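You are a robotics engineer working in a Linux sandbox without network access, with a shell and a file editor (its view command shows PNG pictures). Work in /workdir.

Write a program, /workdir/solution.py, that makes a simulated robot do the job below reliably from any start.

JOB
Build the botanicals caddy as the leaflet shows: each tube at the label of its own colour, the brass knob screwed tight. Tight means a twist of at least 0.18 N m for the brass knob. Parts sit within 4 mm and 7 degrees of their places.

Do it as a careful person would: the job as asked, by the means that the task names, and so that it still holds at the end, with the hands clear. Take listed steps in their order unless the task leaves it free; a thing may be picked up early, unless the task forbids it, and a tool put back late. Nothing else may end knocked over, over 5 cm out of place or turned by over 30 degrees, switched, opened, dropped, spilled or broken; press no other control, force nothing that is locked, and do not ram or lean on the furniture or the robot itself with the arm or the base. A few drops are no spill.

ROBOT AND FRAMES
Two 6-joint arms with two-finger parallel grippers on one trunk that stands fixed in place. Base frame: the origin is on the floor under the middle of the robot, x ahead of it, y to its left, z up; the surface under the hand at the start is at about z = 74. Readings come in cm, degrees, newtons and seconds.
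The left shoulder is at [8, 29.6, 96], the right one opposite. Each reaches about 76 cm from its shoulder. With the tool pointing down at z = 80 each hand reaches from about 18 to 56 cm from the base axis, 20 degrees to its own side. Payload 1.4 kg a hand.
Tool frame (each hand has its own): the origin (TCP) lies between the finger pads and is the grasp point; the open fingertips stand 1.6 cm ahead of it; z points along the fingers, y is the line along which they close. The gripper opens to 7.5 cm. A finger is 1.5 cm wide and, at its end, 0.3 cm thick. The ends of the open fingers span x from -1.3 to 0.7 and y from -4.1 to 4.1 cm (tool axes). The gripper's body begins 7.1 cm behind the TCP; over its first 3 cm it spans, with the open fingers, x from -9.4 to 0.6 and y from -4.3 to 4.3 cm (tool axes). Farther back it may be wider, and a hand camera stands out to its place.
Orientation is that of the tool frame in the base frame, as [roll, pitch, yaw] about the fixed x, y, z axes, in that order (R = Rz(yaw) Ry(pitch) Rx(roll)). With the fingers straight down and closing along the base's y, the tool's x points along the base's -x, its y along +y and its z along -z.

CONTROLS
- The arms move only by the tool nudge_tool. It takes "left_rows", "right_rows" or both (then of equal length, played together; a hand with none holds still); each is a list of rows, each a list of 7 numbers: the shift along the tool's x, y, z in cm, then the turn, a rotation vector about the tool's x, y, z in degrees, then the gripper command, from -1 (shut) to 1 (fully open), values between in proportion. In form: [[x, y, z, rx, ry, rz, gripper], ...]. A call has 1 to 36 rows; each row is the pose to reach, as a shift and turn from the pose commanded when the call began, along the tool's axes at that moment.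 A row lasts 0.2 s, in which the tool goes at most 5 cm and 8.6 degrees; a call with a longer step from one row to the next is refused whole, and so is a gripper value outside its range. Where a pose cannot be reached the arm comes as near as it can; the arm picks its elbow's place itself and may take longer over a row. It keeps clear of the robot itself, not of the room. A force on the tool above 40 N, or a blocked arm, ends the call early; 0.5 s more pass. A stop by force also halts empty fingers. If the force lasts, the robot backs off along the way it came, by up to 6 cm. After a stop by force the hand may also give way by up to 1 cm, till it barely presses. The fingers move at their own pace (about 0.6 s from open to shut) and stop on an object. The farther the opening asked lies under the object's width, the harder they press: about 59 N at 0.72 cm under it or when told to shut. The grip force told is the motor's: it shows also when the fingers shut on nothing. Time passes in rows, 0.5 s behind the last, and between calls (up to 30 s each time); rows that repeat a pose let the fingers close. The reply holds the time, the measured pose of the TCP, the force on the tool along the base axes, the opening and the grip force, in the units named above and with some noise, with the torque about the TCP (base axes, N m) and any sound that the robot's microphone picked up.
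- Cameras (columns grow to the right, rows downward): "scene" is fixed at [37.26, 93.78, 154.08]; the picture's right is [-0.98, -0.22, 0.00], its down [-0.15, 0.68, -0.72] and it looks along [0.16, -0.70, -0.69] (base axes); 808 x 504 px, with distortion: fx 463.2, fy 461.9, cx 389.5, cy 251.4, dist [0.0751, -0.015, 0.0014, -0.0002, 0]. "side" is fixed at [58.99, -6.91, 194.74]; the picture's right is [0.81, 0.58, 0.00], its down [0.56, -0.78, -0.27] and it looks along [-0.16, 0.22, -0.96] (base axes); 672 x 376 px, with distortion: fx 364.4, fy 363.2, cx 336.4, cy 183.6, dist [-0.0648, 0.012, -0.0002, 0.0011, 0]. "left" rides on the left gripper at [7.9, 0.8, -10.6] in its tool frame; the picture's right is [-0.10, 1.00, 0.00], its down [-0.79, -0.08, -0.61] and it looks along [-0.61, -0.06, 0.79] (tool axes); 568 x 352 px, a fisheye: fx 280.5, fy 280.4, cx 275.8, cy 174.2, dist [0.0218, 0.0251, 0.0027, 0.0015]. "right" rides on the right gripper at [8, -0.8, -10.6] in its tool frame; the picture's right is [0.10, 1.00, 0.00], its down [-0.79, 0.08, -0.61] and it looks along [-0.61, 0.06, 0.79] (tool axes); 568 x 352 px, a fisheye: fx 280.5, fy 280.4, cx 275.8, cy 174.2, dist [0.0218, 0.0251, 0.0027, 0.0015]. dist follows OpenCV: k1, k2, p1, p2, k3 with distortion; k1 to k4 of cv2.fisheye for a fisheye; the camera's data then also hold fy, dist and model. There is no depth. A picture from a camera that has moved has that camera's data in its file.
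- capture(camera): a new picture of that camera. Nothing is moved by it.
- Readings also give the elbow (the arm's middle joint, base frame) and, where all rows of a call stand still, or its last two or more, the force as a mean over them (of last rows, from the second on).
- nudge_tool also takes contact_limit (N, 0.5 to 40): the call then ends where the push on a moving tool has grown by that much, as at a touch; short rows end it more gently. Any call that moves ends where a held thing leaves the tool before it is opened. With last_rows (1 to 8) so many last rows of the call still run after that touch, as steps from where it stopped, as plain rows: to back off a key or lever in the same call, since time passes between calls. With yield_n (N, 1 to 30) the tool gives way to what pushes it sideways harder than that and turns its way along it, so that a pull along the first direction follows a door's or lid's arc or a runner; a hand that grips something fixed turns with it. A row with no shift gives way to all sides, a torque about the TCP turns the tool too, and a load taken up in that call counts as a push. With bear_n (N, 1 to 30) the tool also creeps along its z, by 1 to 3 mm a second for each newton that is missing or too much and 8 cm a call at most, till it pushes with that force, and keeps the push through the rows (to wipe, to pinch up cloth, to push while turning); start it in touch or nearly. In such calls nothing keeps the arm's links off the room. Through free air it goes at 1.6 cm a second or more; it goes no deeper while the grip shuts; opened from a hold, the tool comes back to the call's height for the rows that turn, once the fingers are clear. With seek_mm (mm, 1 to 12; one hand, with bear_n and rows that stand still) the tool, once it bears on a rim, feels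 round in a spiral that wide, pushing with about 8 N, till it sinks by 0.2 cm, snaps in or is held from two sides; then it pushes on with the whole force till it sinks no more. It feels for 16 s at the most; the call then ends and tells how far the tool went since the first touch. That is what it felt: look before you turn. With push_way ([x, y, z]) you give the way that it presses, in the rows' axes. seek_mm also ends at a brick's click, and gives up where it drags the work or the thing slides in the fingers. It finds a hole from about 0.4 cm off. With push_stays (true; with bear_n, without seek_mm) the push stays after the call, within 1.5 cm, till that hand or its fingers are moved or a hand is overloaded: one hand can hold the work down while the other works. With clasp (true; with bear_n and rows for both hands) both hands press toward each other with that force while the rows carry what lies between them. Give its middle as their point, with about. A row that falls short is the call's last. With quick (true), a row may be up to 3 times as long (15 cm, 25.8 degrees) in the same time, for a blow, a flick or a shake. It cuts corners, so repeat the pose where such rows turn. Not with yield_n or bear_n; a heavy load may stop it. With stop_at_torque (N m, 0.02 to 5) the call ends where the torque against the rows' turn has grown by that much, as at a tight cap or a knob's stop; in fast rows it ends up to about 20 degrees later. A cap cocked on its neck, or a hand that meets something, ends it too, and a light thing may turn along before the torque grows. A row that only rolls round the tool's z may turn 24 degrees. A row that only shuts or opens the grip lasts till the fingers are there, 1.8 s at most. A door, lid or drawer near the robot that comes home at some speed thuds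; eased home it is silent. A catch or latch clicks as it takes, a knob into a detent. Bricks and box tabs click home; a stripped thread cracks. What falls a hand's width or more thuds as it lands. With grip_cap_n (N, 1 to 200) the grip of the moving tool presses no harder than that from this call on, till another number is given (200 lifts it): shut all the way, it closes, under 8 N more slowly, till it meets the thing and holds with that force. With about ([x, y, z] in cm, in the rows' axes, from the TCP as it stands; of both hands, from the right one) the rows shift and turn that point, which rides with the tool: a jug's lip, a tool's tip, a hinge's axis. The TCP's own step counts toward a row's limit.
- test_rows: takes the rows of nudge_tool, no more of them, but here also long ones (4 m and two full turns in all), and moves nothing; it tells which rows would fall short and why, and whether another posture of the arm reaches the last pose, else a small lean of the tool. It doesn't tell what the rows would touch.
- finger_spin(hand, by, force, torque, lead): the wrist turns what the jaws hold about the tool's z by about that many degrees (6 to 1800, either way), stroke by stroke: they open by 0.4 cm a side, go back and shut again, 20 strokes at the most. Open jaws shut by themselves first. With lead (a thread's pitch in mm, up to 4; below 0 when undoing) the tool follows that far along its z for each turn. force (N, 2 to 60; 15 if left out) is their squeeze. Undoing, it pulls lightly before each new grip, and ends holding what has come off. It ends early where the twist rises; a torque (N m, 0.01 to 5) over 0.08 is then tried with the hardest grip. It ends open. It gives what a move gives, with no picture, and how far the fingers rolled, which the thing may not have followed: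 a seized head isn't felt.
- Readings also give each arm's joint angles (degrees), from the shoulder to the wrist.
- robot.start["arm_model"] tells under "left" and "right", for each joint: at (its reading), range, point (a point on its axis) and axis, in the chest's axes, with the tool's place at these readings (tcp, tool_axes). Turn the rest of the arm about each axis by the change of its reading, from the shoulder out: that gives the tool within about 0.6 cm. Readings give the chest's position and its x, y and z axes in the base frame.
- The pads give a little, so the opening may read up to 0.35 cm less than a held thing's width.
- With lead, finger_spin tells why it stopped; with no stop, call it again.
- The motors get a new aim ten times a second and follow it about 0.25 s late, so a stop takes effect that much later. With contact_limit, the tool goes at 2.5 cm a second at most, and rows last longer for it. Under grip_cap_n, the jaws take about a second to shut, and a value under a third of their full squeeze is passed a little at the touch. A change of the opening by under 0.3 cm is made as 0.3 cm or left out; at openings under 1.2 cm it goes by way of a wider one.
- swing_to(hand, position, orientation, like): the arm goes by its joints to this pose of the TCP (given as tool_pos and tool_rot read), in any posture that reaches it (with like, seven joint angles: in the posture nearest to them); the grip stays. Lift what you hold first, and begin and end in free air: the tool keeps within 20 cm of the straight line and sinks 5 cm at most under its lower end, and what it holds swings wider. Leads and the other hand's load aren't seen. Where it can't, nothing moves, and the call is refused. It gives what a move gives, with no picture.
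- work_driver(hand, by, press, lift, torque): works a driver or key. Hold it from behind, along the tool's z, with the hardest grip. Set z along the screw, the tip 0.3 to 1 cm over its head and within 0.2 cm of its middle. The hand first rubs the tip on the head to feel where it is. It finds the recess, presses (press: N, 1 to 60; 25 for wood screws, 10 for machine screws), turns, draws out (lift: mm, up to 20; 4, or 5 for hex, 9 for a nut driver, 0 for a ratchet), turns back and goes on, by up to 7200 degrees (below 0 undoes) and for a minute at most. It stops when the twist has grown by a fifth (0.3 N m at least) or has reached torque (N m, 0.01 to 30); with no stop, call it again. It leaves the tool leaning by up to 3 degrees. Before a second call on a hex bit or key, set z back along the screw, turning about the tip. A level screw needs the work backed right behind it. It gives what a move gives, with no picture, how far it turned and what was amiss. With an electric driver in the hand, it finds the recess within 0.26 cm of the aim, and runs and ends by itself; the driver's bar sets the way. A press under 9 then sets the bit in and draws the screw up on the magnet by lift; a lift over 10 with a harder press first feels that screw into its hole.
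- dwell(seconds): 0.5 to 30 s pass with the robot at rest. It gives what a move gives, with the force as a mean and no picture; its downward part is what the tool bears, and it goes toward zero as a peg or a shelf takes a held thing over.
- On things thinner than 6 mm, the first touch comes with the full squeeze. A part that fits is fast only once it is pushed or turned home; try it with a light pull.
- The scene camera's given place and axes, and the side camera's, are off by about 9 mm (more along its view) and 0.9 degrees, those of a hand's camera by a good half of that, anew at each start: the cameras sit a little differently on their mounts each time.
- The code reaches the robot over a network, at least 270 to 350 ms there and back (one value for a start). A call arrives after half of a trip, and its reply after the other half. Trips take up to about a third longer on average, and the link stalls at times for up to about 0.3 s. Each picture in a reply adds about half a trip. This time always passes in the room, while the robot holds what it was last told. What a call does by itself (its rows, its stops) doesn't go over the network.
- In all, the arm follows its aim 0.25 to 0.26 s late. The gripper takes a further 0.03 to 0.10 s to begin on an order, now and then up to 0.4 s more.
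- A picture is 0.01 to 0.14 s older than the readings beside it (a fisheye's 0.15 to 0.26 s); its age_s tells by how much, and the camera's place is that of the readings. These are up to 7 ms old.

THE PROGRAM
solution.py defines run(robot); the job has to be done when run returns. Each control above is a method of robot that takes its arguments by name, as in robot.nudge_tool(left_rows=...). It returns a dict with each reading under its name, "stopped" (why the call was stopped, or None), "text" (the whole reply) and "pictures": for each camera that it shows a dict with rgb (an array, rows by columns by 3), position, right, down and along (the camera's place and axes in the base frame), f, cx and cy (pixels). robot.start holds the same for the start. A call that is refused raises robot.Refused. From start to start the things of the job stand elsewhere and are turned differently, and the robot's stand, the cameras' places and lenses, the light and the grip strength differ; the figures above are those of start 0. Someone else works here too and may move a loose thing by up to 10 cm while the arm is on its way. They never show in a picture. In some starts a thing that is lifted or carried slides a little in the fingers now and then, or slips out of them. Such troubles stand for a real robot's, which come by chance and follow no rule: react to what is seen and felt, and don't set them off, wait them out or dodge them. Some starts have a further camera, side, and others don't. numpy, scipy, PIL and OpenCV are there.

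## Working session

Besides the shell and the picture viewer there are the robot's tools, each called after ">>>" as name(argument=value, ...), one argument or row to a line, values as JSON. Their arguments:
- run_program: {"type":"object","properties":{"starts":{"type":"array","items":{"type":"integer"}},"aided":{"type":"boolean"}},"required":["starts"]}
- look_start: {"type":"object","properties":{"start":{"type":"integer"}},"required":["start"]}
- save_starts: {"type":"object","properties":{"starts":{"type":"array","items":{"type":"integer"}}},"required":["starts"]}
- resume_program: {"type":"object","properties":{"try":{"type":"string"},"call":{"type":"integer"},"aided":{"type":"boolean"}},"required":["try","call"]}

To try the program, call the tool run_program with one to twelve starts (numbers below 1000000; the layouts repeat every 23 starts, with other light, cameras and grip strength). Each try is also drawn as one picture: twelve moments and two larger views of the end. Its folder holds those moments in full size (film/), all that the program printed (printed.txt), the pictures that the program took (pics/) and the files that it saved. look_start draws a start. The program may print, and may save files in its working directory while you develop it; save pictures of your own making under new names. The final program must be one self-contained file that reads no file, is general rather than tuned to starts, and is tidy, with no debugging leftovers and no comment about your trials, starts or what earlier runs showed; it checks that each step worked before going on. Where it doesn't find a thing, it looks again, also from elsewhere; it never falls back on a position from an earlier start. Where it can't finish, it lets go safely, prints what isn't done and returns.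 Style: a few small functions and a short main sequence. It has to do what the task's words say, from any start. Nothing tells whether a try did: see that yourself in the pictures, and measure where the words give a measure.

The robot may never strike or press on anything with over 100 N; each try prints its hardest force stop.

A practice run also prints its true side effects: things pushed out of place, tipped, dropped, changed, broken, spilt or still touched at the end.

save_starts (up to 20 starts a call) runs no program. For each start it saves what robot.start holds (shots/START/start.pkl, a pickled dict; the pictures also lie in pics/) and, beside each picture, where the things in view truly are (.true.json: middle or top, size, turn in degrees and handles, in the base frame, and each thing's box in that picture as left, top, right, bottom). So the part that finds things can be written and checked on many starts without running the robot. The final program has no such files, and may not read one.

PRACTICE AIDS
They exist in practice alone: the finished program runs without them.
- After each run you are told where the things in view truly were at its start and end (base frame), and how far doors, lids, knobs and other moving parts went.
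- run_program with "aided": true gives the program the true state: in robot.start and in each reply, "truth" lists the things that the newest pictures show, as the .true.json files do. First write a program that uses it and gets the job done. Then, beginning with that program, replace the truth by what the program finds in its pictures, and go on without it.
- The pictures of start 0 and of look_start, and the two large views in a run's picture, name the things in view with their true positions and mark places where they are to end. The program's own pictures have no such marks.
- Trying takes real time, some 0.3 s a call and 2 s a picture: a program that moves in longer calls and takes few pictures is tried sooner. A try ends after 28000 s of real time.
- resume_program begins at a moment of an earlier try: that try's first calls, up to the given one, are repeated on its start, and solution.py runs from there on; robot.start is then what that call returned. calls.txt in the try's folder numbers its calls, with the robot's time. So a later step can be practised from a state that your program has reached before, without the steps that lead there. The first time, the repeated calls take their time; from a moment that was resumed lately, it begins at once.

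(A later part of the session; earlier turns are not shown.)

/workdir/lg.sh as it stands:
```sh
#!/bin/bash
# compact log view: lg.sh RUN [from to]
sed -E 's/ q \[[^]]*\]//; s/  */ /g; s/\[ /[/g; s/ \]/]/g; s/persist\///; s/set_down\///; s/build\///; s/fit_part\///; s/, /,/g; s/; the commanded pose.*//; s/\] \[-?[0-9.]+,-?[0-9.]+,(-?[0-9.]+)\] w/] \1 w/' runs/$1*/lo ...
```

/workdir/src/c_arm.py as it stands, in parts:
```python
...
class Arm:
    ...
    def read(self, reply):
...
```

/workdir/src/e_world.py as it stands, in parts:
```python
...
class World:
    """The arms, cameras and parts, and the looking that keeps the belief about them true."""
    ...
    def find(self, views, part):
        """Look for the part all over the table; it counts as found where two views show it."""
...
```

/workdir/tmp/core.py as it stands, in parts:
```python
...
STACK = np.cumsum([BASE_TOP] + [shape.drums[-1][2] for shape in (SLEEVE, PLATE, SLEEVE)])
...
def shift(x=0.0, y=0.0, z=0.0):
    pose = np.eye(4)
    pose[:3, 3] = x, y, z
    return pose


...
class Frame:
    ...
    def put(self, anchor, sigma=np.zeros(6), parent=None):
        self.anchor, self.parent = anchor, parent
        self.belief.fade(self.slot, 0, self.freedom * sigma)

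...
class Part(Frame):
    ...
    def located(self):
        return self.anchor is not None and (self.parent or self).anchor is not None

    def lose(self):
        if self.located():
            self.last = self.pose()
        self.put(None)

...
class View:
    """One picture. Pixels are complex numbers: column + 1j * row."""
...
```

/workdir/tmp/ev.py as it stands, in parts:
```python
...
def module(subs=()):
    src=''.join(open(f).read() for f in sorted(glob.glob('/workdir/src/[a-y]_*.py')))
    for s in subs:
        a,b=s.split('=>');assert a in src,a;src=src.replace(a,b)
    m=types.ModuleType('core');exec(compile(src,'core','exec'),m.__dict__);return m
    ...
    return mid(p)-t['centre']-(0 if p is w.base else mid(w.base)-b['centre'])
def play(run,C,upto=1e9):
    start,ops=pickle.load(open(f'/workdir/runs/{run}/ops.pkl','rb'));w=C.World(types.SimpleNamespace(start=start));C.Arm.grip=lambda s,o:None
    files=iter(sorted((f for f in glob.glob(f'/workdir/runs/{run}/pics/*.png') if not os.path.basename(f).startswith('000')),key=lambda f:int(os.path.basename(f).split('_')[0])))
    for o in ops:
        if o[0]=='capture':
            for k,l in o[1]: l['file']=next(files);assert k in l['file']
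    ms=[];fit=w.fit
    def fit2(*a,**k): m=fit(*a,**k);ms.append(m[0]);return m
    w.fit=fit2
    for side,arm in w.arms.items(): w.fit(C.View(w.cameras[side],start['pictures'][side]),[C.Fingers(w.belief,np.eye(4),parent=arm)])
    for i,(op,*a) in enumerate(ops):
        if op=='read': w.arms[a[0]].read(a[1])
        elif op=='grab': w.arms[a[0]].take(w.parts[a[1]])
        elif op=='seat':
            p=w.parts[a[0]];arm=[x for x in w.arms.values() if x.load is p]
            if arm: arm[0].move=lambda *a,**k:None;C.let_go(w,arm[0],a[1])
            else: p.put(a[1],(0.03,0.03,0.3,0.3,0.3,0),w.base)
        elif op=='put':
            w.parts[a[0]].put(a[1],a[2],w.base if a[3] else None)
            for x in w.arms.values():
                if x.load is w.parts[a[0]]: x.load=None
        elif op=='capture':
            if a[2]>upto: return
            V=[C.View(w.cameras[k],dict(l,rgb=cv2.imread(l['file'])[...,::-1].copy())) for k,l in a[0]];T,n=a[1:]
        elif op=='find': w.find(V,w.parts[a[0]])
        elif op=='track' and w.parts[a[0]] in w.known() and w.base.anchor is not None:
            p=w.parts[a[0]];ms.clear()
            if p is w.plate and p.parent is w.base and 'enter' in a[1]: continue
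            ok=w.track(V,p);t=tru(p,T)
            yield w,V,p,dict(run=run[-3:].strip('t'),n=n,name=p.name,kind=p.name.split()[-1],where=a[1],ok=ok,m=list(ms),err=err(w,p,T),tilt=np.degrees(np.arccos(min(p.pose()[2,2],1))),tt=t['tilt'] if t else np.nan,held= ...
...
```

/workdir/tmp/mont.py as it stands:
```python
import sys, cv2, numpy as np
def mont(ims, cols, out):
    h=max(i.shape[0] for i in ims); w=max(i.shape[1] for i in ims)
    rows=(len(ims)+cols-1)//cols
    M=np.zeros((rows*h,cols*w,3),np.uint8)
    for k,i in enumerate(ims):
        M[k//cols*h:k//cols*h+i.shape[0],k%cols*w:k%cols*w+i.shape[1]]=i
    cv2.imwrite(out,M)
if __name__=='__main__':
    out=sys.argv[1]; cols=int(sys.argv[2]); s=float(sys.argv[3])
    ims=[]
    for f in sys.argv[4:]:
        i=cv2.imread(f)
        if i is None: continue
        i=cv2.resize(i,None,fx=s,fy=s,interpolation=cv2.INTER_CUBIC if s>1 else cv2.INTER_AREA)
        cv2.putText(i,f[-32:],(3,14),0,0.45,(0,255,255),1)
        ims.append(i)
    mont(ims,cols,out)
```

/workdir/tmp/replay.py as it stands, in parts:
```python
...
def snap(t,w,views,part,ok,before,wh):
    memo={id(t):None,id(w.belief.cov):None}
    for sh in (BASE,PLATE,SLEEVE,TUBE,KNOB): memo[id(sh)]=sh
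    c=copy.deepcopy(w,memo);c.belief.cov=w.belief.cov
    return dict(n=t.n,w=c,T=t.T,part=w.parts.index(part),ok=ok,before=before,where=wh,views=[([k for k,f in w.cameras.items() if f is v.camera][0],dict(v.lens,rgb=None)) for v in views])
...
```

>>> run_program(
  starts=[137,120,118],
  aided=true,
)

```text
start 137: the program ran to its end; ended at 2867 s after 1802 calls; force stops 0; side effects: none; picture: runs/019_start137/film.png
truly, at the start (base frame, cm): marble caddy base middle [53.7, -5.3, 81.1], turned -87.0 degrees; walnut sleeve middle [27.2, 24.4, 76.1], turned -1.0 degrees; walnut sleeve middle [50.2, 32.4, 76.1], turned -131.0 degrees; bamboo guide plate middle [52.0, 17.2, 75.2], turned -103.0 degrees; blue-capped pea flower tube middle [35.1, -24.3, 79.8], turned -102.0 degrees; red-capped hibiscus tube middle [47.1, -33.4, 79.8], turned -94.0 degrees; yellow-capped chamomile tube middle [33.8, -18.9, 79.8], turned -84.0 degrees; purple-capped lavender tube middle [45.9, -27.9, 79.8], turned -76.0 degrees; green-capped mint tube middle [32.5, -13.4, 79.8], turned -66.0 degrees; pink-capped rose tube middle [36.4, -29.8, 79.8], turned -57.0 degrees; orange-capped calendula tube middle [48.3, -38.9, 79.8], turned -49.0 degrees; brass knob middle [37.3, 28.1, 75.8], turned 58.0 degrees; bamboo tube holder middle [34.5, -21.6, 75.3], turned -77.0 degrees; bamboo tube holder middle [47.1, -33.4, 75.3], turned -78.0 degrees
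truly, at the end (base frame, cm): marble caddy base middle [53.7, -5.3, 81.1], turned -87.0 degrees; walnut sleeve middle [53.8, -5.3, 84.7], turned -113.0 degrees; walnut sleeve middle [53.8, -5.2, 78.1], turned -160.0 degrees; bamboo guide plate middle [53.8, -5.3, 81.4], turned -155.0 degrees; blue-capped pea flower tube middle [35.2, -24.3, 79.9], turned -100.0 degrees; red-capped hibiscus tube middle [46.9, -33.4, 79.8], turned -95.0 degrees; yellow-capped chamomile tube middle [53.9, -11.1, 80.2], turned -72.0 degrees; purple-capped lavender tube middle [58.4, -8.9, 80.2], turned -29.0 degrees; green-capped mint tube middle [59.5, -3.9, 80.2], turned -53.0 degrees; pink-capped rose tube middle [56.3, -0.1, 80.2], turned -107.0 degrees; orange-capped calendula tube middle [32.1, 2.4, 79.2], turned -170.0 degrees; brass knob middle [37.3, 28.1, 75.8], turned 58.0 degrees; bamboo tube holder middle [33.4, -22.0, 75.3], turned -71.0 degrees; bamboo tube holder middle [46.9, -33.4, 75.3], turned -79.0 degrees
Looking again: the pink tube is not in the fingers.
Looking again: the pink tube needs another grasp.
Looking again: the hand doesn't get to the pink tube.
Looking again: the pink tube is not in the fingers.
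Looking again: the pink tube doesn't go in.
Looking again: the pink tube doesn't go in.
Looking again: the right arm was stopped on its way.
Looking again: the green tube is not where it should be.
Looking again: the purple tube is not where it should be.
Looking again: the orange tube doesn't go in.
Looking again: the orange tube doesn't go in.
Looking again: the orange tube doesn't go in.
Looking again: the orange tube is not in the fingers.
Looking again: the orange tube doesn't go in.
Looking again: the orange tube doesn't go in.
Looking again: the orange tube doesn't go in.
Looking again: the orange tube doesn't go in.
Looking again: the orange tube doesn't go in.
Looking again: the orange tube doesn't go in.
Stopping: there is no getting on with the orange tube.
Not done: blue tube, red tube, yellow tube, purple tube, green tube, pink tube, orange tube, sleeve, knob, tightening.

start 120: the program ran to its end; ended at 1667 s after 657 calls; force stops 0; side effects: none; picture: runs/019_start120/film.png
truly, at the start (base frame, cm): marble caddy base middle [48.1, 5.5, 81.1], turned -87.0 degrees; walnut sleeve middle [38.7, 22.6, 76.1], turned 145.0 degrees; walnut sleeve middle [35.2, 41.0, 76.1], turned -39.0 degrees; bamboo guide plate middle [59.8, 38.7, 75.2], turned -89.0 degrees; blue-capped pea flower tube middle [34.6, -24.9, 79.8], turned -142.0 degrees; red-capped hibiscus tube middle [60.2, -21.2, 79.8], turned -122.0 degrees; yellow-capped chamomile tube middle [37.1, -19.9, 79.8], turned -124.0 degrees; purple-capped lavender tube middle [61.8, -15.8, 79.8], turned -104.0 degrees; green-capped mint tube middle [39.7, -14.9, 79.8], turned -106.0 degrees; pink-capped rose tube middle [32.0, -29.9, 79.8], turned -97.0 degrees; orange-capped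 calendula tube middle [58.7, -26.6, 79.8], turned -77.0 degrees; brass knob middle [64.5, 17.7, 75.8], turned 152.0 degrees; bamboo tube holder middle [35.9, -22.4, 75.3], turned -117.0 degrees; bamboo tube holder middle [60.2, -21.2, 75.3], turned -106.0 degrees
truly, at the end (base frame, cm): marble caddy base middle [48.1, 5.5, 81.1], turned -87.0 degrees; walnut sleeve middle [48.2, 5.4, 78.1], turned 65.0 degrees; walnut sleeve middle [48.1, 5.5, 84.7], turned 177.0 degrees; bamboo guide plate middle [48.1, 5.4, 81.4], turned -36.0 degrees; blue-capped pea flower tube middle [34.2, -24.8, 79.8], turned -139.0 degrees; red-capped hibiscus tube middle [61.2, -21.0, 79.8], turned -116.0 degrees; yellow-capped chamomile tube middle [36.4, -19.6, 79.8], turned -121.0 degrees; purple-capped lavender tube middle [53.5, 3.1, 80.1], turned -84.0 degrees; green-capped mint tube middle [53.3, 8.2, 80.1], turned -112.0 degrees; pink-capped rose tube middle [49.1, 11.2, 80.1], turned -42.0 degrees; orange-capped calendula tube middle [53.1, -10.8, 75.3], turned 31.0 degrees; brass knob middle [64.5, 17.7, 75.8], turned 152.0 degrees; bamboo tube holder middle [35.3, -22.2, 75.3], turned -114.0 degrees
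Looking again: the guide plate is not where it should be.
Looking again: the guide plate is not in the fingers.
Looking again: the guide plate is not where it should be.
Looking again: the guide plate is not where it should be.
Looking again: the sleeve is not in the fingers.
Looking again: the orange tube is not in the fingers.
Looking again: the right arm was stopped on its way.
Looking again: the orange tube is not in the fingers.
Looking again: the orange tube is out of reach.
Looking again: the orange tube is not in the fingers.
Looking again: the orange tube is not in the fingers.
Looking again: the orange tube is not in the fingers.
Looking again: the orange tube is not in the fingers.
Looking again: the orange tube is not in the fingers.
Looking again: the orange tube is out of reach.
Stopping: there is no getting on with the orange tube.
Not done: blue tube, red tube, yellow tube, orange tube, knob, tightening.

start 118: the program ran to its end; ended at 1498 s after 642 calls; force stops 0; side effects: none; picture: runs/019_start118/film.png
truly, at the start (base frame, cm): marble caddy base middle [57.7, 0.4, 81.1], turned 87.0 degrees; walnut sleeve middle [42.4, 48.2, 76.1], turned 169.0 degrees; walnut sleeve middle [63.2, 36.9, 76.1], turned 17.0 degrees; bamboo guide plate middle [43.6, 26.0, 75.2], turned 7.0 degrees; blue-capped pea flower tube middle [40.1, -21.8, 79.8], turned -96.0 degrees; red-capped hibiscus tube middle [55.1, -22.8, 79.8], turned -120.0 degrees; yellow-capped chamomile tube middle [38.3, -16.5, 79.8], turned -78.0 degrees; purple-capped lavender tube middle [56.5, -17.4, 79.8], turned -102.0 degrees; green-capped mint tube middle [36.5, -11.2, 79.8], turned -60.0 degrees; pink-capped rose tube middle [41.9, -27.1, 79.8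], turned -51.0 degrees; orange-capped calendula tube middle [53.8, -28.3, 79.8], turned -75.0 degrees; brass knob middle [61.7, 19.7, 75.8], turned -46.0 degrees; bamboo tube holder middle [39.2, -19.2, 75.3], turned -71.0 degrees
truly, at the end (base frame, cm): marble caddy base middle [57.7, 0.4, 81.1], turned 87.0 degrees; walnut sleeve middle [57.6, 0.4, 84.7], turned 113.0 degrees; bamboo guide plate middle [57.6, 0.4, 81.4], turned -17.0 degrees; blue-capped pea flower tube middle [63.5, 0.1, 80.1], turned -38.0 degrees; red-capped hibiscus tube middle [61.4, 4.7, 80.1], turned -64.0 degrees; yellow-capped chamomile tube middle [56.7, 6.1, 80.1], turned -73.0 degrees; purple-capped lavender tube middle [52.5, 3.3, 80.1], turned -83.0 degrees; green-capped mint tube middle [52.2, -1.8, 80.1], turned -47.0 degrees; pink-capped rose tube middle [56.0, -5.1, 80.1], turned -29.0 degrees; orange-capped calendula tube middle [60.9, -4.2, 80.1], turned -71.0 degrees; brass knob middle [55.1, 19.3, 75.6], turned 43.0 degrees; bamboo tube holder middle [39.1, -19.2, 75.3], turned -71.0 degrees; bamboo tube holder middle [54.7, -22.8, 75.3], turned -106.0 degrees
Looking again: the sleeve is not in the fingers.
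Looking again: the guide plate is not in the fingers.
Looking again: the orange tube is not in the fingers.
Looking again: the orange tube is out of reach.
Looking again: the knob is not in the fingers.
Looking again: the knob is not where it should be.
Looking again: the knob is not where it should be.
Looking again: the knob is not where it should be.
Looking again: the knob is not where it should be.
Looking again: the knob is not where it should be.
Looking again: the knob is not where it should be.
Looking again: the knob is nowhere to be seen.
Looking again: the knob is nowhere to be seen.
Looking again: the knob is out of reach.
Stopping: there is no getting on with the knob.
Not done: knob, tightening.
```

```bash
cd /workdir; ./lg.sh 019_start118 | grep -E 'INJECT|TROUBLE|find|PLAN|knob' | awk '$1>45' | cut -c1-130
```

```text
 50 117.6 INJECTED DROP sleeve 14 28
 51 122.9 TROUBLE the sleeve is not in the fingers
 59 136.5 find sleeve at [61.83 24.78 76.05] tilt 1.8 | err [0.3 0.05 -0.07] tt 0
 59 136.5 track knob ok 66 73 0 49 69 73 0 49 50 0 72 65 at [62.22 19.53 75.77] tilt 0.1 | err [0.19 -0. -0.04] tt 0
 65 154.2 find sleeve at [61.83 24.79 76.01] tilt 0.3 | err [0.32 0.05 -0.11] tt 0
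 66 166.4 PLAN left sleeve cost 5.4 tilt 50
 98 222.9 PLAN left guide plate cost 4.6 tilt 50
 107 243.6 INJECTED DROP guide plate 8 25
 108 247.6 TROUBLE the guide plate is not in the fingers
 116 259.9 find guide plate at [43.45 25.53 75.29] tilt 0.0 | err [0.24 0.18 0.06] tt 0 yawerr -0.2
 116 259.9 track knob ok 66 72 0 48 67 72 0 47 47 0 71 65 at [62.21 19.55 75.78] tilt 0.1 | err [0.19 0. -0.05] tt 0
 117 272.1 PLAN left guide plate cost 5.1 tilt 50
 149 324.2 PLAN left sleeve cost 0.3 tilt 45
 181 384.9 PLAN right blue tube cost 10.7 tilt 60
 215 446.1 PLAN right red tube cost 12.0 tilt 55
 248 507.6 PLAN right yellow tube cost 1.7 tilt 50
 285 572.1 PLAN right orange tube cost 0.8 tilt 45
 296 595.4 INJECTED DROP orange tube 4 24
 297 598.6 TROUBLE the orange tube is not in the fingers
 305 611.3 find orange tube at [53.75 -28.18 79.88] tilt 3.7 | err [-0.06 0.25 0.07] tt 0
 305 611.3 track knob ok 64 71 41 44 65 72 41 43 50 0 71 64 at [62.19 19.56 75.78] tilt 0.1 | err [0.19 -0.01 -0.03] tt 0
 311 632.6 find orange tube at [61.35 -2.17 81.46] tilt 90.9 | err [7.53 26.28 1.65] tt 0
 312 650.9 PLAN right orange tube cost inf 
 313 657.5 PLAN left orange tube cost inf 
 313 657.5 PLAN right orange tube cost inf 
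 313 657.5 PLAN left orange tube cost inf 
 313 657.5 TROUBLE the orange tube is out of reach
 320 670.7 track knob ok 65 72 0 47 66 72 0 47 50 0 72 65 at [62.21 19.55 75.78] tilt 0.1 | err [0.2 -0. -0.04] tt 0
 326 682.4 find orange tube at [53.72 -28.18 79.81] tilt 3.2 | err [-0.07 0.28 -0.01] tt 0
 327 699.0 PLAN right orange tube cost 3.5 tilt 50
 367 765.0 PLAN right purple tube cost 0.1 tilt 40
 403 826.8 PLAN right pink tube cost 0.1 tilt 40
 441 891.2 PLAN right green tube cost 0.1 tilt 35
 483 965.5 PLAN left knob cost 0.3 tilt 45
 486 973.0 track knob ok 61 61 at [62.19 19.54 75.78] tilt 0.2 | err [0.14 -0.11 -0.02] tt 0
 489 977.1 track knob ok 68 68 at [62.18 19.55 75.79] tilt 0.3 | err [0.12 -0.1 -0.01] tt 0
 492 984.5 INJECTED DROP knob 9 21
 493 988.5 TROUBLE the knob is not in the fingers
 501 1002.2 find knob at [55.26 19.54 75.52] tilt 173.9 | err [-0.18 0.36 -0.08] tt 90
 507 1025.6 find knob at [55.35 19.61 75.04] tilt 1.1 | err [-0.08 0.45 -0.56] tt 90
 508 1045.6 PLAN left knob cost 9.6 tilt 50
 511 1053.5 track knob LOST 0 0 at [55.35 19.61 75.04] tilt 1.1 | err [-0.08 0.45 -0.56] tt 90
 511 1053.5 TROUBLE the knob is not where it should be
 518 1066.2 track knob ok 45 44 0 34 45 44 0 34 37 0 38 39 at [55.33 19.62 75.01] tilt 0.7 | err [-0.09 0.49 -0.59] tt 90
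 524 1076.9 find knob at [55.06 18.91 75.48] tilt 1.1 | err [-0.34 -0.23 -0.12] tt 90
 525 1096.3 PLAN left knob cost 7.3 tilt 50
 528 1105.0 track knob LOST 0 0 at [55.06 18.91 75.48] tilt 1.1 | err [-0.34 -0.23 -0.12] tt 90
 528 1105.0 TROUBLE the knob is not where it should be
 535 1117.7 track knob ok 42 38 0 0 42 38 0 0 39 0 42 43 at [55.22 19.32 75.4] tilt 1.4 | err [-0.17 0.21 -0.2] tt 90
 541 1128.5 find knob at [55.11 18.71 75.31] tilt 89.0 | err [-0.3 -0.41 -0.29] tt 90
 542 1147.2 PLAN left knob cost 27.3 tilt 70
 545 1156.7 track knob LOST 0 0 at [55.11 18.71 75.31] tilt 89.0 | err [-0.3 -0.41 -0.29] tt 90
 545 1156.7 TROUBLE the knob is not where it should be
 552 1171.5 track knob ok 0 0 0 0 37 0 0 0 0 0 0 37 at [55.34 19.32 75.29] tilt 89.4 | err [-0.07 0.2 -0.31] tt 90
 558 1182.5 find knob at [57.16 6.33 83.13] tilt 91.0 | err [1.82 -12.83 7.52] tt 90
 559 1203.0 PLAN left knob cost 27.1 tilt 70
 563 1215.0 track knob LOST 0 0 at [57.16 6.33 83.13] tilt 91.0 | err [1.82 -12.83 7.52] tt 90
 563 1215.0 TROUBLE the knob is not where it should be
 570 1228.1 track knob ok 58 43 0 0 59 42 0 0 0 0 45 41 at [57.14 6.29 83.23] tilt 90.8 | err [1.8 -12.87 7.63] tt 90
 576 1238.8 find knob at [55.03 19.15 75.18] tilt 90.6 | err [-0.33 -0.04 -0.43] tt 90
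 577 1258.9 PLAN left knob cost 36.1 tilt 90
 580 1267.5 track knob LOST 0 0 at [55.03 19.15 75.18] tilt 90.6 | err [-0.33 -0.04 -0.43] tt 90
 580 1267.5 TROUBLE the knob is not where it should be
 587 1282.4 track knob ok 36 0 35 0 48 0 36 35 0 37 0 46 at [55.35 19.9 75.11] tilt 90.1 | err [0. 0.72 -0.49] tt 90
 593 1293.7 find knob at [56.12 8.11 76.96] tilt 89.7 | err [0.78 -11.06 1.35] tt 90
 594 1314.1 PLAN left knob cost inf 
 596 1324.0 PLAN right knob cost inf 
 596 1324.0 PLAN left knob cost 67.9 tilt -60
 599 1330.3 track knob LOST 0 0 at [56.12 8.11 76.96] tilt 89.7 | err [0.78 -11.06 1.35] tt 90
 599 1330.3 TROUBLE the knob is not where it should be
 606 1343.6 track knob LOST 0 0 0 0 0 0 0 0 0 0 0 0 at [56.12 8.11 76.96] tilt 89.7 | err [0.78 -11.06 1.35] tt 90
 606 1343.6 find knob at [55.42 19.69 75.23] tilt 87.4 | err [0.07 0.52 -0.38] tt 90
 612 1366.9 find knob unknown
 612 1366.9 TROUBLE the knob is nowhere to be seen
 619 1390.7 find knob at [55.19 19.57 75.47] tilt 172.7 | err [-0.15 0.4 -0.14] tt 90
 625 1413.4 find knob unknown
 625 1413.4 TROUBLE the knob is nowhere to be seen
 632 1436.2 find knob at [55.24 19.58 75.43] tilt 173.3 | err [-0.11 0.41 -0.17] tt 90
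 638 1460.2 find knob at [55.17 19.54 75.43] tilt 174.7 | err [-0.19 0.37 -0.17] tt 90
 639 1481.6 PLAN left knob cost inf 
 640 1486.1 PLAN right knob cost inf 
 640 1486.1 PLAN left knob cost inf 
 640 1486.1 PLAN right knob cost inf 
 640 1486.1 TROUBLE the knob is out of reach
 640 1486.1 TROUBLE there is no getting on with the knob
```

```bash
cd /workdir/tmp; python3 - <<'E'
s=open('ev.py').read()
s=s.replace("            w.parts[a[0]].put(a[1],a[2],w.base if a[3] else None)\n","            w.parts[a[0]].lose() if a[1] is None else w.parts[a[0]].put(a[1],a[2],w.base if a[3] else None)\n")
s=s.replace("def play(run,C,upto=1e9):","""def dump(w):
    fr=[*w.parts,*w.cameras.values(),*[a.hold for a in w.arms.values()],*w.arms.values()]
    return dict(b=w.belief.state,f=[(f.anchor,None if f.parent is None else fr.index(f.parent),getattr(f,'last',None)) for f in fr[:-2]],a=[(a.joints,a.way,a.levers,a.width) for a in fr[-2:]])
def assign(w,C):
    if w.plate.seat is None:
        for p,h in zip((w.sleeves[0],w.plate,w.sleeves[1],w.knob),(*C.STACK[:3],C.THREAD_START)): p.assign(C.shift(z=h),(w.base,C.ROD_TOP))
        for t,q in zip(w.tubes,C.WELLS): t.assign(C.shift(q.real,q.imag,C.WELL_FLOOR),(w.plate,C.STACK[1]+.6),(w.base,C.BASE_TOP))
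def load(C,snap):
    start=pickle.load(open('/workdir/tmp/snaps/%s.start'%snap['run'],'rb'));w=C.World(types.SimpleNamespace(start=start));s=snap['s'];assign(w,C)
    fr=[*w.parts,*w.cameras.values(),*[a.hold for a in w.arms.values()],*w.arms.values()];w.belief.state=s['b']
    for f,(a,p,l) in zip(fr,s['f']): f.anchor,f.parent,f.last=a,None if p is None else fr[p],l
    for a,x in zip(fr[-2:],s['a']): a.joints,a.way,a.levers,a.width=x
    return w,[C.View(w.cameras[k],dict(l,rgb=cv2.imread(l['file'])[...,::-1].copy())) for k,l in snap['v']],w.parts[snap['p']]
SNAPS=[]
def play(run,C,upto=1e9):""")
s=s.replace("T,n=a[1:]\n","T,n=a[1:];lens=a[0]\n")
s=s.replace("        elif op=='find': w.find(V,w.parts[a[0]])","        elif op=='find':\n            SNAPS.append(dict(run=run,n=n,s=dump(w),v=lens,p=a[0],T=T));w.find(V,w.parts[a[0]])")
s=s.replace("        elif op=='grab': w.arms","        elif op=='grab' and w.parts[a[1]].located(): w.arms")
s=s.replace("    ms=[];fit=w.fit\n","    ms=[];fit=w.fit;assign(w,C);pickle.dump(start,open('/workdir/tmp/snaps/%s.start'%run,'wb'))\n")
open('ev.py','w').write(s)
E
mkdir -p snaps; rm -f snap_010*; cat > mksnap.py <<'E'
from ev import *
import ev
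def job(run):
    ev.SNAPS.clear()
    for _ in play(run,module()): pass
    pickle.dump(ev.SNAPS,open('snaps/%s.pkl'%run,'wb'));return len(ev.SNAPS)
runs=[os.path.basename(os.path.dirname(f)) for f in sorted(glob.glob(f'/workdir/runs/{sys.argv[1]}/ops.pkl'))]
with Pool(2) as P: print(P.map(job,runs,1))
E
export OMP_NUM_THREADS=1; time timeout 570 python3 mksnap.py '019*'; python3 - <<'E'
import pickle
S=pickle.load(open('/workdir/tmp/snaps/019_start118.pkl','rb'))
print([t for t in S[-1]['T'] if 'knob' in t['name']])
E
```

```text
[{'name': 'brass knob', 'centre': [55.1, 19.3, 75.6], 'size': [3.2, 3.2, 3.6], 'yaw': 43.0, 'tilt': 90, 'foot_top_z': [73.3, 77.8]}]
real	9m30.009s
user	0m0.133s
sys	0m0.069s
```

```bash
cd /workdir; ./lg.sh 019_start120 | grep -E 'INJECT|TROUBLE|find|PLAN|LOST|!!|take/grip' | awk '$1>45' | cut -c1-150
```

```text
 47 104.0 find red tube at [59.48 -18.8 79.83] tilt 0.1 | err [0.47 0.29 -0.] tt 0
 47 104.0 find purple tube unknown
 47 104.0 find sleeve unknown
 47 104.0 find knob unknown
 54 122.2 find purple tube unknown
 54 122.2 find sleeve at [33.03 44.16 76.12] tilt 0.0 | err [-0.98 1.18 0.] tt 0
 54 122.2 find knob unknown
 61 140.0 find purple tube at [61.51 -14.5 79.82] tilt 0.1 | err [0.93 -0.77 -0.] tt 0
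 61 140.0 find knob unknown
 62 153.3 PLAN left sleeve cost 4.7 tilt 45
 72 171.6 l stack_rod/fetch/pick_up/take/grip 1 [36.6 24.6 77.5] F [-0.1,-0.1,0.3] 0.05 w 2.28
 95 209.4 PLAN left guide plate cost 4.9 tilt 25
 98 219.2 track guide plate LOST 0 0 at [58.06 41.13 75.18] tilt 0.0 | err [-2.76 6.75 -0.04] tt 0 yawerr 0.8
 98 219.2 TROUBLE the guide plate is not where it should be
 105 232.2 track guide plate LOST 0 0 0 0 0 0 0 0 0 0 0 0 at [58.05 41.13 75.18] tilt 0.0 | err [-2.75 6.75 -0.04] tt 0 yawerr 0.8
 105 232.2 find guide plate at [61.17 35.78 74.94] tilt 2.9 | err [0.37 1.4 -0.28] tt 0 yawerr 0.9
 105 232.2 find knob unknown
 112 249.2 find knob unknown
 119 266.0 find knob unknown
 126 282.6 find knob unknown
 127 294.9 PLAN left guide plate cost 7.0 tilt 50
 135 310.6 l stack_rod/fetch/pick_up/take/grip 1 [59.6 34.9 76.3] F [0.4,0.1,2.1] 0.04 w 2.52
 136 313.1 INJECTED DROP guide plate 20 25
 137 319.6 TROUBLE the guide plate is not in the fingers
 137 319.6 !! injected []
 145 333.1 find guide plate at [50.08 13.14 77.47] tilt 6.2 | err [0.18 -0.23 -1.26] tt 23 yawerr 4.8
 145 333.1 find knob unknown
 152 349.8 find knob unknown
 159 366.3 find knob unknown
 166 382.9 find knob at [63.64 20.25 75.77] tilt 0.0 | err [0.58 0.37 -0.07] tt 0
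 167 395.2 PLAN left guide plate cost 5.6 tilt 15
 173 407.6 track guide plate LOST 0 0 at [49.35 13.4 77.46] tilt 6.3 | err [-0.31 -0.08 -1.28] tt 23 yawerr 2.0
 173 407.6 TROUBLE the guide plate is not where it should be
 181 432.3 PLAN left guide plate cost 5.8 tilt 60
 184 439.3 track guide plate LOST 0 0 at [49.34 13.35 77.48] tilt 6.3 | err [-0.31 -0.12 -1.27] tt 23 yawerr 2.0
 184 439.3 TROUBLE the guide plate is not where it should be
 192 463.6 PLAN left guide plate cost 7.3 tilt 10
 200 479.4 l stack_rod/fetch/pick_up/take/grip 1 [49.5 13.4 80.1] F [-2.7,2.3,7.7] 0.03 w 2.75
 224 520.5 PLAN left sleeve cost 0.4 tilt 25
 232 539.2 l stack_rod/fetch/pick_up/take/grip 1 [32.5 42.9 77.6] F [1.5,-0.3,3.8] 0.03 w 2.18
 233 541.8 INJECTED DROP sleeve 19 29
 234 548.1 TROUBLE the sleeve is not in the fingers
 234 548.1 !! injected ['heard: thud']
 242 561.0 find sleeve at [42. 24.52 75.34] tilt 89.7 | err [-0.43 0.13 0.19] tt 90
 248 577.4 find sleeve at [41.91 24.57 75.27] tilt 90.5 | err [-0.48 0.18 0.13] tt 90
 249 589.4 PLAN left sleeve cost 39.7 tilt 90
 257 606.6 l stack_rod/fetch/pick_up/take/grip 1 [41.5 23.5 76.] F [0.3,-1.3,3.2] 0.0 w 2.14
 282 658.9 PLAN right green tube cost 0.8 tilt 40
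 291 676.8 r fill_wells/fetch/pick_up/take/grip 1 [38.1 -13.1 84.4] F [0.4,-0.4,2.1] 0.02 w 2.52
 324 728.6 PLAN right pink tube cost 4.1 tilt 35
 332 748.3 r fill_wells/fetch/pick_up/take/grip 1 [30.8 -28.1 84.7] F [0.1,-0.9,1.9] 0.02 w 2.48
 360 794.7 PLAN right purple tube cost 0.9 tilt 35
 370 814.8 r fill_wells/fetch/pick_up/take/grip 1 [60.2 -13.5 84.6] F [-2.6,-1.1,0.7] -0.03 w 2.52
 424 900.6 PLAN right orange tube cost 0.0 tilt 35
 432 918.5 r fill_wells/fetch/pick_up/take/grip 1 [57.4 -24.2 84.6] F [-2.7,0.5,1.2] 0.02 w 2.48
 433 921.3 INJECTED DROP orange tube 19 29
 434 927.3 TROUBLE the orange tube is not in the fingers
 434 927.3 !! injected ['heard: thud']
 442 941.4 find orange tube at [48.5 -9.58 74.96] tilt 86.1 | err [-0.02 -0.17 -0.39] tt 90
 448 966.4 find orange tube at [48.87 -9.22 75.33] tilt 88.0 | err [0.35 0.2 -0.01] tt 90
 449 986.5 PLAN right orange tube cost 16.2 tilt 45
 450 991.5 !! None ['right hand out of reach,approached as far as the arm can: row 19 (row 19: joint 4 at its end (1 is at the shoulder); short by 0.3
 450 991.5 TROUBLE the right arm was stopped on its way
 463 1015.9 find orange tube at [48.66 -9.43 75.2] tilt 88.9 | err [0.16 -0.03 -0.14] tt 90
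 464 1036.5 PLAN right orange tube cost 20.9 tilt 45
 477 1063.5 TROUBLE the orange tube is not in the fingers
 477 1063.5 r fill_wells/fetch/pick_up/take/grip 1 [45.5 -14. 76.7] F [-0.3,-0.1,4.7] 0.03 w 0.0
 486 1081.8 find orange tube at [50.35 -9.8 75.07] tilt 94.2 | err [0.36 -0.61 -0.27] tt 90
 492 1107.1 find orange tube at [45.56 -5.19 75.04] tilt 92.3 | err [-4.43 4.01 -0.3] tt 90
 493 1126.6 PLAN right orange tube cost inf 
 494 1132.0 PLAN left orange tube cost inf 
 494 1132.0 PLAN right orange tube cost inf 
 495 1135.7 PLAN left orange tube cost inf 
 495 1135.7 TROUBLE the orange tube is out of reach
 508 1160.2 find orange tube at [50.45 -10.14 75.52] tilt 92.1 | err [0.48 -0.97 0.18] tt 90
 509 1180.0 PLAN right orange tube cost 25.2 tilt 70
 522 1208.5 TROUBLE the orange tube is not in the fingers
 522 1208.5 r fill_wells/fetch/pick_up/take/grip 1 [47. -13.9 75.7] F [-1.2,-0.6,2.6] 0.0 w 0.0
 531 1225.8 find orange tube at [49.96 -9.5 75.09] tilt 84.9 | err [0.2 -0.25 -0.25] tt 90
 537 1251.4 find orange tube at [49.95 -9.26 75.23] tilt 89.9 | err [0.19 -0.02 -0.11] tt 90
 538 1272.0 PLAN right orange tube cost 38.5 tilt 60
 550 1295.7 TROUBLE the orange tube is not in the fingers
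 550 1295.7 r fill_wells/fetch/pick_up/take/grip 1 [48.5 -14. 75.8] F [-1.0,-0.3,1.1] 0.02 w 0.0
 559 1313.0 find orange tube at [51.9 -8.9 74.79] tilt 93.3 | err [0.35 -0.37 -0.56] tt 90
 565 1339.0 find orange tube at [52.03 -9.22 75.35] tilt 92.1 | err [0.49 -0.69 0.01] tt 90
 566 1360.1 PLAN right orange tube cost inf 
 567 1367.4 PLAN left orange tube cost inf 
 567 1367.4 PLAN right orange tube cost 75.3 tilt 115
 580 1395.9 TROUBLE the orange tube is not in the fingers
 580 1395.9 r fill_wells/fetch/pick_up/take/grip 1 [50. -13.3 75.6] F [-4.2,-3.3,3.6] 0.01 w 0.0
 588 1411.1 find orange tube at [51.88 -8.87 74.76] tilt 93.4 | err [0.35 -0.36 -0.58] tt 90
 594 1435.8 find orange tube at [51.49 -8.62 75.] tilt 88.0 | err [-0.02 -0.12 -0.34] tt 90
 595 1456.8 PLAN right orange tube cost inf 
 596 1461.5 PLAN left orange tube cost inf 
 596 1461.5 PLAN right orange tube cost 83.8 tilt 115
 609 1489.9 TROUBLE the orange tube is not in the fingers
 609 1489.9 r fill_wells/fetch/pick_up/take/grip 1 [50.1 -13.7 75.6] F [-4.6,-2.7,3.5] 0.04 w 0.0
 617 1505.2 find orange tube at [51.91 -8.92 74.88] tilt 92.8 | err [0.39 -0.42 -0.46] tt 90
 623 1529.8 find orange tube at [52.11 -9.31 75.53] tilt 90.6 | err [0.58 -0.82 0.19] tt 90
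 624 1550.7 PLAN right orange tube cost inf 
 625 1558.2 PLAN left orange tube cost inf 
 625 1558.2 PLAN right orange tube cost 62.4 tilt -90
 637 1582.3 TROUBLE the orange tube is not in the fingers
 637 1582.3 r fill_wells/fetch/pick_up/take/grip 1 [51. -13.5 75.5] F [-0.8,-1.0,3.0] -0.05 w 0.0
 646 1600.0 find orange tube at [51.96 -8.75 74.72] tilt 93.5 | err [0.44 -0.36 -0.62] tt 90
 652 1625.0 find orange tube at [45.91 -6.61 74.39] tilt 90.5 | err [-5.63 1.8 -0.95] tt 90
 653 1645.4 PLAN right orange tube cost inf 
 654 1652.1 PLAN left orange tube cost inf 
 654 1652.1 PLAN right orange tube cost inf 
 655 1655.8 PLAN left orange tube cost inf 
 655 1655.8 TROUBLE the orange tube is out of reach
 655 1655.8 TROUBLE there is no getting on with the orange tube
```

```bash
cd /workdir/tmp; ls -la snaps; pkill -f mksnap; export OMP_NUM_THREADS=1; nohup python3 mksnap.py '019*137' > mk.log 2>&1 & cd /workdir; ./lg.sh 019_start120 0 62 | grep -E 'find|track' | cut -c1-130; cd tmp; cat > sv.py <<'E'
"""sv.py run:call ... whole pictures at a find"""
from ev import *
from mont import mont
ims=[]
for a in sys.argv[1:]:
    r,n=a.split(':');S=pickle.load(open('snaps/%s.pkl'%r.replace('s','_start'),'rb'));s=next(s for s in S if s['n']==int(n))
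    ims+=[cv2.resize(cv2.imread(l['file']),(568,352)) for k,l in s['v']];c=len(s['v'])
mont(ims,2 if c==4 else 3,'a.png')
E
python3 sv.py 019s120:47 019s120:54 019s120:61
```

```text
total 29984
drwxr-xr-x 2 agent agent     4096 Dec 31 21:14 .
drwxr-xr-x 3 agent agent     4096 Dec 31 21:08 ..
-rw-r--r-- 1 agent agent  8194243 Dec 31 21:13 019_start118.pkl
-rw-r--r-- 1 agent agent  3186510 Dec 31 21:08 019_start118.start
-rw-r--r-- 1 agent agent 12937052 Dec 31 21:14 019_start120.pkl
-rw-r--r-- 1 agent agent  3186643 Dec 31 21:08 019_start120.start
-rw-r--r-- 1 agent agent  3186642 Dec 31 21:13 019_start137.start
 7 9.0 find base at [47.14 6.19 81.09] tilt 0.0 | err [-0.96 0.69 -0.01] tt 0 yawerr 0.5
 10 18.9 track base ok 83 83 at [46.77 6.18 81.1] tilt 0.0 | err [-1.33 0.68 -0.] tt 0 yawerr 0.6
 13 24.9 track base ok 84 84 at [46.85 6.17 81.1] tilt 0.0 | err [-1.25 0.67 0.] tt 0 yawerr 0.5
 16 32.4 track base ok 83 84 at [46.88 6.17 81.1] tilt 0.0 | err [-1.22 0.67 0.] tt 0 yawerr 0.5
 19 38.9 track base ok 89 89 at [46.91 6.16 81.1] tilt 0.0 | err [-1.19 0.66 0.] tt 0 yawerr 0.4
 23 50.3 track base ok 76 76 at [46.72 6.2 81.11] tilt 0.0 | err [-1.38 0.7 0.01] tt 0 yawerr 0.4
 26 56.3 track base ok 82 82 at [46.74 6.21 81.11] tilt 0.0 | err [-1.36 0.71 0.01] tt 0 yawerr 0.3
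 29 63.8 track base ok 78 78 at [46.76 6.22 81.11] tilt 0.0 | err [-1.34 0.72 0.01] tt 0 yawerr 0.3
 32 70.4 track base ok 74 74 at [46.76 6.23 81.11] tilt 0.0 | err [-1.34 0.73 0.01] tt 0 yawerr 0.3
 40 83.4 track base ok 52 85 76 87 59 77 77 87 88 76 85 52 at [46.75 6.24 81.11] tilt 0.0 | err [-1.35 0.74 0.01] tt 0 yawerr 0.4
 40 83.4 find guide plate at [58.84 41.4 75.17] tilt 0.0 | err [0.38 2.07 -0.06] tt 0 yawerr 0.5
 40 83.4 find blue tube at [33.55 -24.01 79.83] tilt 0.1 | err [0.37 -0.27 -0.02] tt 0
 40 83.4 find red tube unknown
 40 83.4 find yellow tube at [35.21 -19.77 79.85] tilt 0.0 | err [-0.68 -1.17 -0.01] tt 0
 40 83.4 find purple tube unknown
 40 83.4 find green tube at [39.01 -13.45 79.82] tilt 0.1 | err [0.34 -0.16 -0.05] tt 0
 40 83.4 find pink tube at [31.68 -28.41 79.87] tilt 0.0 | err [0.6 -0.34 0.] tt 0
 40 83.4 find orange tube at [58.15 -24.32 79.83] tilt 0.1 | err [0.55 0.21 -0.04] tt 0
 40 83.4 find sleeve at [37.01 24.92 76.18] tilt 0.0 | err [-0.65 0.37 0.06] tt 0
 40 83.4 find sleeve unknown
 40 83.4 find knob unknown
 47 104.0 track base ok 57 75 83 85 57 75 83 85 85 83 75 57 at [47.06 7.44 81.12] tilt 0.0 | err [-1.04 1.94 0.02] tt 0 yawerr 0.7
 47 104.0 track guide plate ok 75 0 55 33 76 0 55 37 83 75 91 0 at [58.3 40.98 75.17] tilt 0.0 | err [-0.47 0.37 -0.04] tt 0 yawer
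 47 104.0 track blue tube ok 0 60 0 52 51 0 0 0 53 0 58 0 at [34.08 -23.26 79.83] tilt 0.1 | err [0.51 -0.27 0.] tt 0
 47 104.0 find red tube at [59.48 -18.8 79.83] tilt 0.1 | err [0.47 0.29 -0.] tt 0
 47 104.0 track yellow tube ok 62 0 0 0 62 0 0 0 45 77 61 0 at [36.41 -18.02 79.84] tilt 0.0 | err [0.5 -0.22 0.02] tt 0
 47 104.0 find purple tube unknown
 47 104.0 track green tube ok 0 62 69 56 58 0 35 0 56 69 62 0 at [38.91 -12.97 79.81] tilt 0.1 | err [0.4 -0.17 -0.02] tt 0
 47 104.0 track pink tube ok 0 0 0 45 0 0 0 46 46 0 0 0 at [31.52 -28.12 79.86] tilt 0.1 | err [0.71 -0.32 0.04] tt 0
 47 104.0 track orange tube ok 0 61 56 53 50 0 0 0 53 56 61 0 at [58.06 -24.26 79.83] tilt 0.2 | err [0.56 0.24 -0.] tt 0
 47 104.0 track sleeve ok 75 0 53 0 82 0 0 0 0 77 0 48 at [36.87 25.03 76.18] tilt 0.0 | err [-0.64 0.33 0.05] tt 0
 47 104.0 find sleeve unknown
 47 104.0 find knob unknown
 54 122.2 track base ok 58 69 80 83 58 69 80 83 85 81 67 58 at [46.88 7.6 81.13] tilt 0.0 | err [-1.22 2.1 0.03] tt 0 yawerr 0.8
 54 122.2 track guide plate ok 0 92 0 88 71 0 0 51 88 0 91 0 at [58.04 41.18 75.18] tilt 0.0 | err [-0.54 0.38 -0.04] tt 0 yawerr 
 54 122.2 track blue tube ok 0 0 59 0 45 0 0 0 0 65 0 0 at [33.93 -23.06 79.84] tilt 0.1 | err [0.55 -0.24 0.02] tt 0
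 54 122.2 track red tube ok 0 57 0 0 59 0 0 0 0 0 56 0 at [59.44 -18.81 79.83] tilt 0.1 | err [0.46 0.31 0.] tt 0
 54 122.2 track yellow tube ok 0 38 61 0 49 0 0 0 0 61 38 0 at [36.38 -18.03 79.85] tilt 0.1 | err [0.5 -0.22 0.02] tt 0
 54 122.2 find purple tube unknown
 54 122.2 track green tube ok 0 62 66 0 57 0 0 0 0 65 61 0 at [38.88 -12.98 79.8] tilt 0.2 | err [0.4 -0.17 -0.02] tt 0
 54 122.2 track pink tube ok 0 0 59 76 42 0 0 0 77 60 0 0 at [31.49 -28.08 79.87] tilt 0.1 | err [0.7 -0.26 0.04] tt 0
 54 122.2 track orange tube ok 0 62 0 0 50 0 0 0 0 0 61 0 at [58.05 -24.27 79.82] tilt 0.2 | err [0.56 0.25 -0.01] tt 0
 54 122.2 track sleeve ok 78 0 0 57 81 0 0 51 87 0 0 56 at [36.89 24.93 76.2] tilt 0.0 | err [-0.6 0.25 0.08] tt 0
 54 122.2 find sleeve at [33.03 44.16 76.12] tilt 0.0 | err [-0.98 1.18 0.] tt 0
 54 122.2 find knob unknown
 61 140.0 track base ok 59 85 77 83 59 72 76 82 83 77 85 59 at [46.92 7.49 81.12] tilt 0.0 | err [-1.18 1.99 0.02] tt 0 yawerr 0.7
 61 140.0 track guide plate ok 0 90 0 86 74 0 0 33 87 0 89 0 at [58.12 41.02 75.18] tilt 0.0 | err [-0.51 0.33 -0.03] tt 0 yawerr 
 61 140.0 track blue tube ok 0 62 71 0 53 0 34 0 0 72 62 0 at [33.94 -23.16 79.84] tilt 0.1 | err [0.52 -0.24 0.02] tt 0
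 61 140.0 track red tube ok 0 57 49 0 61 0 0 0 0 50 57 0 at [59.46 -18.95 79.81] tilt 0.1 | err [0.44 0.27 -0.] tt 0
 61 140.0 track yellow tube ok 0 63 68 0 53 0 0 0 0 68 63 0 at [36.39 -18.14 79.84] tilt 0.1 | err [0.47 -0.22 0.03] tt 0
 61 140.0 find purple tube at [61.51 -14.5 79.82] tilt 0.1 | err [0.93 -0.77 -0.] tt 0
 61 140.0 track green tube ok 0 61 54 0 59 0 0 0 0 54 61 0 at [38.87 -13. 79.81] tilt 0.2 | err [0.39 -0.17 -0.02] tt 0
 61 140.0 track pink tube ok 0 55 76 0 37 0 38 0 0 78 57 0 at [31.48 -28.11 79.86] tilt 0.2 | err [0.7 -0.29 0.04] tt 0
 61 140.0 track orange tube ok 0 61 59 0 52 0 0 0 0 59 61 0 at [58.05 -24.29 79.82] tilt 0.3 | err [0.57 0.23 -0.] tt 0
 61 140.0 track sleeve ok 79 54 0 82 83 47 0 78 86 0 60 65 at [36.91 24.88 76.21] tilt 0.1 | err [-0.56 0.2 0.09] tt 0
 61 140.0 track sleeve ok 72 0 0 0 72 0 0 0 0 0 52 46 at [32.99 44.21 76.12] tilt 0.0 | err [-0.99 1.13 -0.] tt 0
 61 140.0 find knob unknown
```

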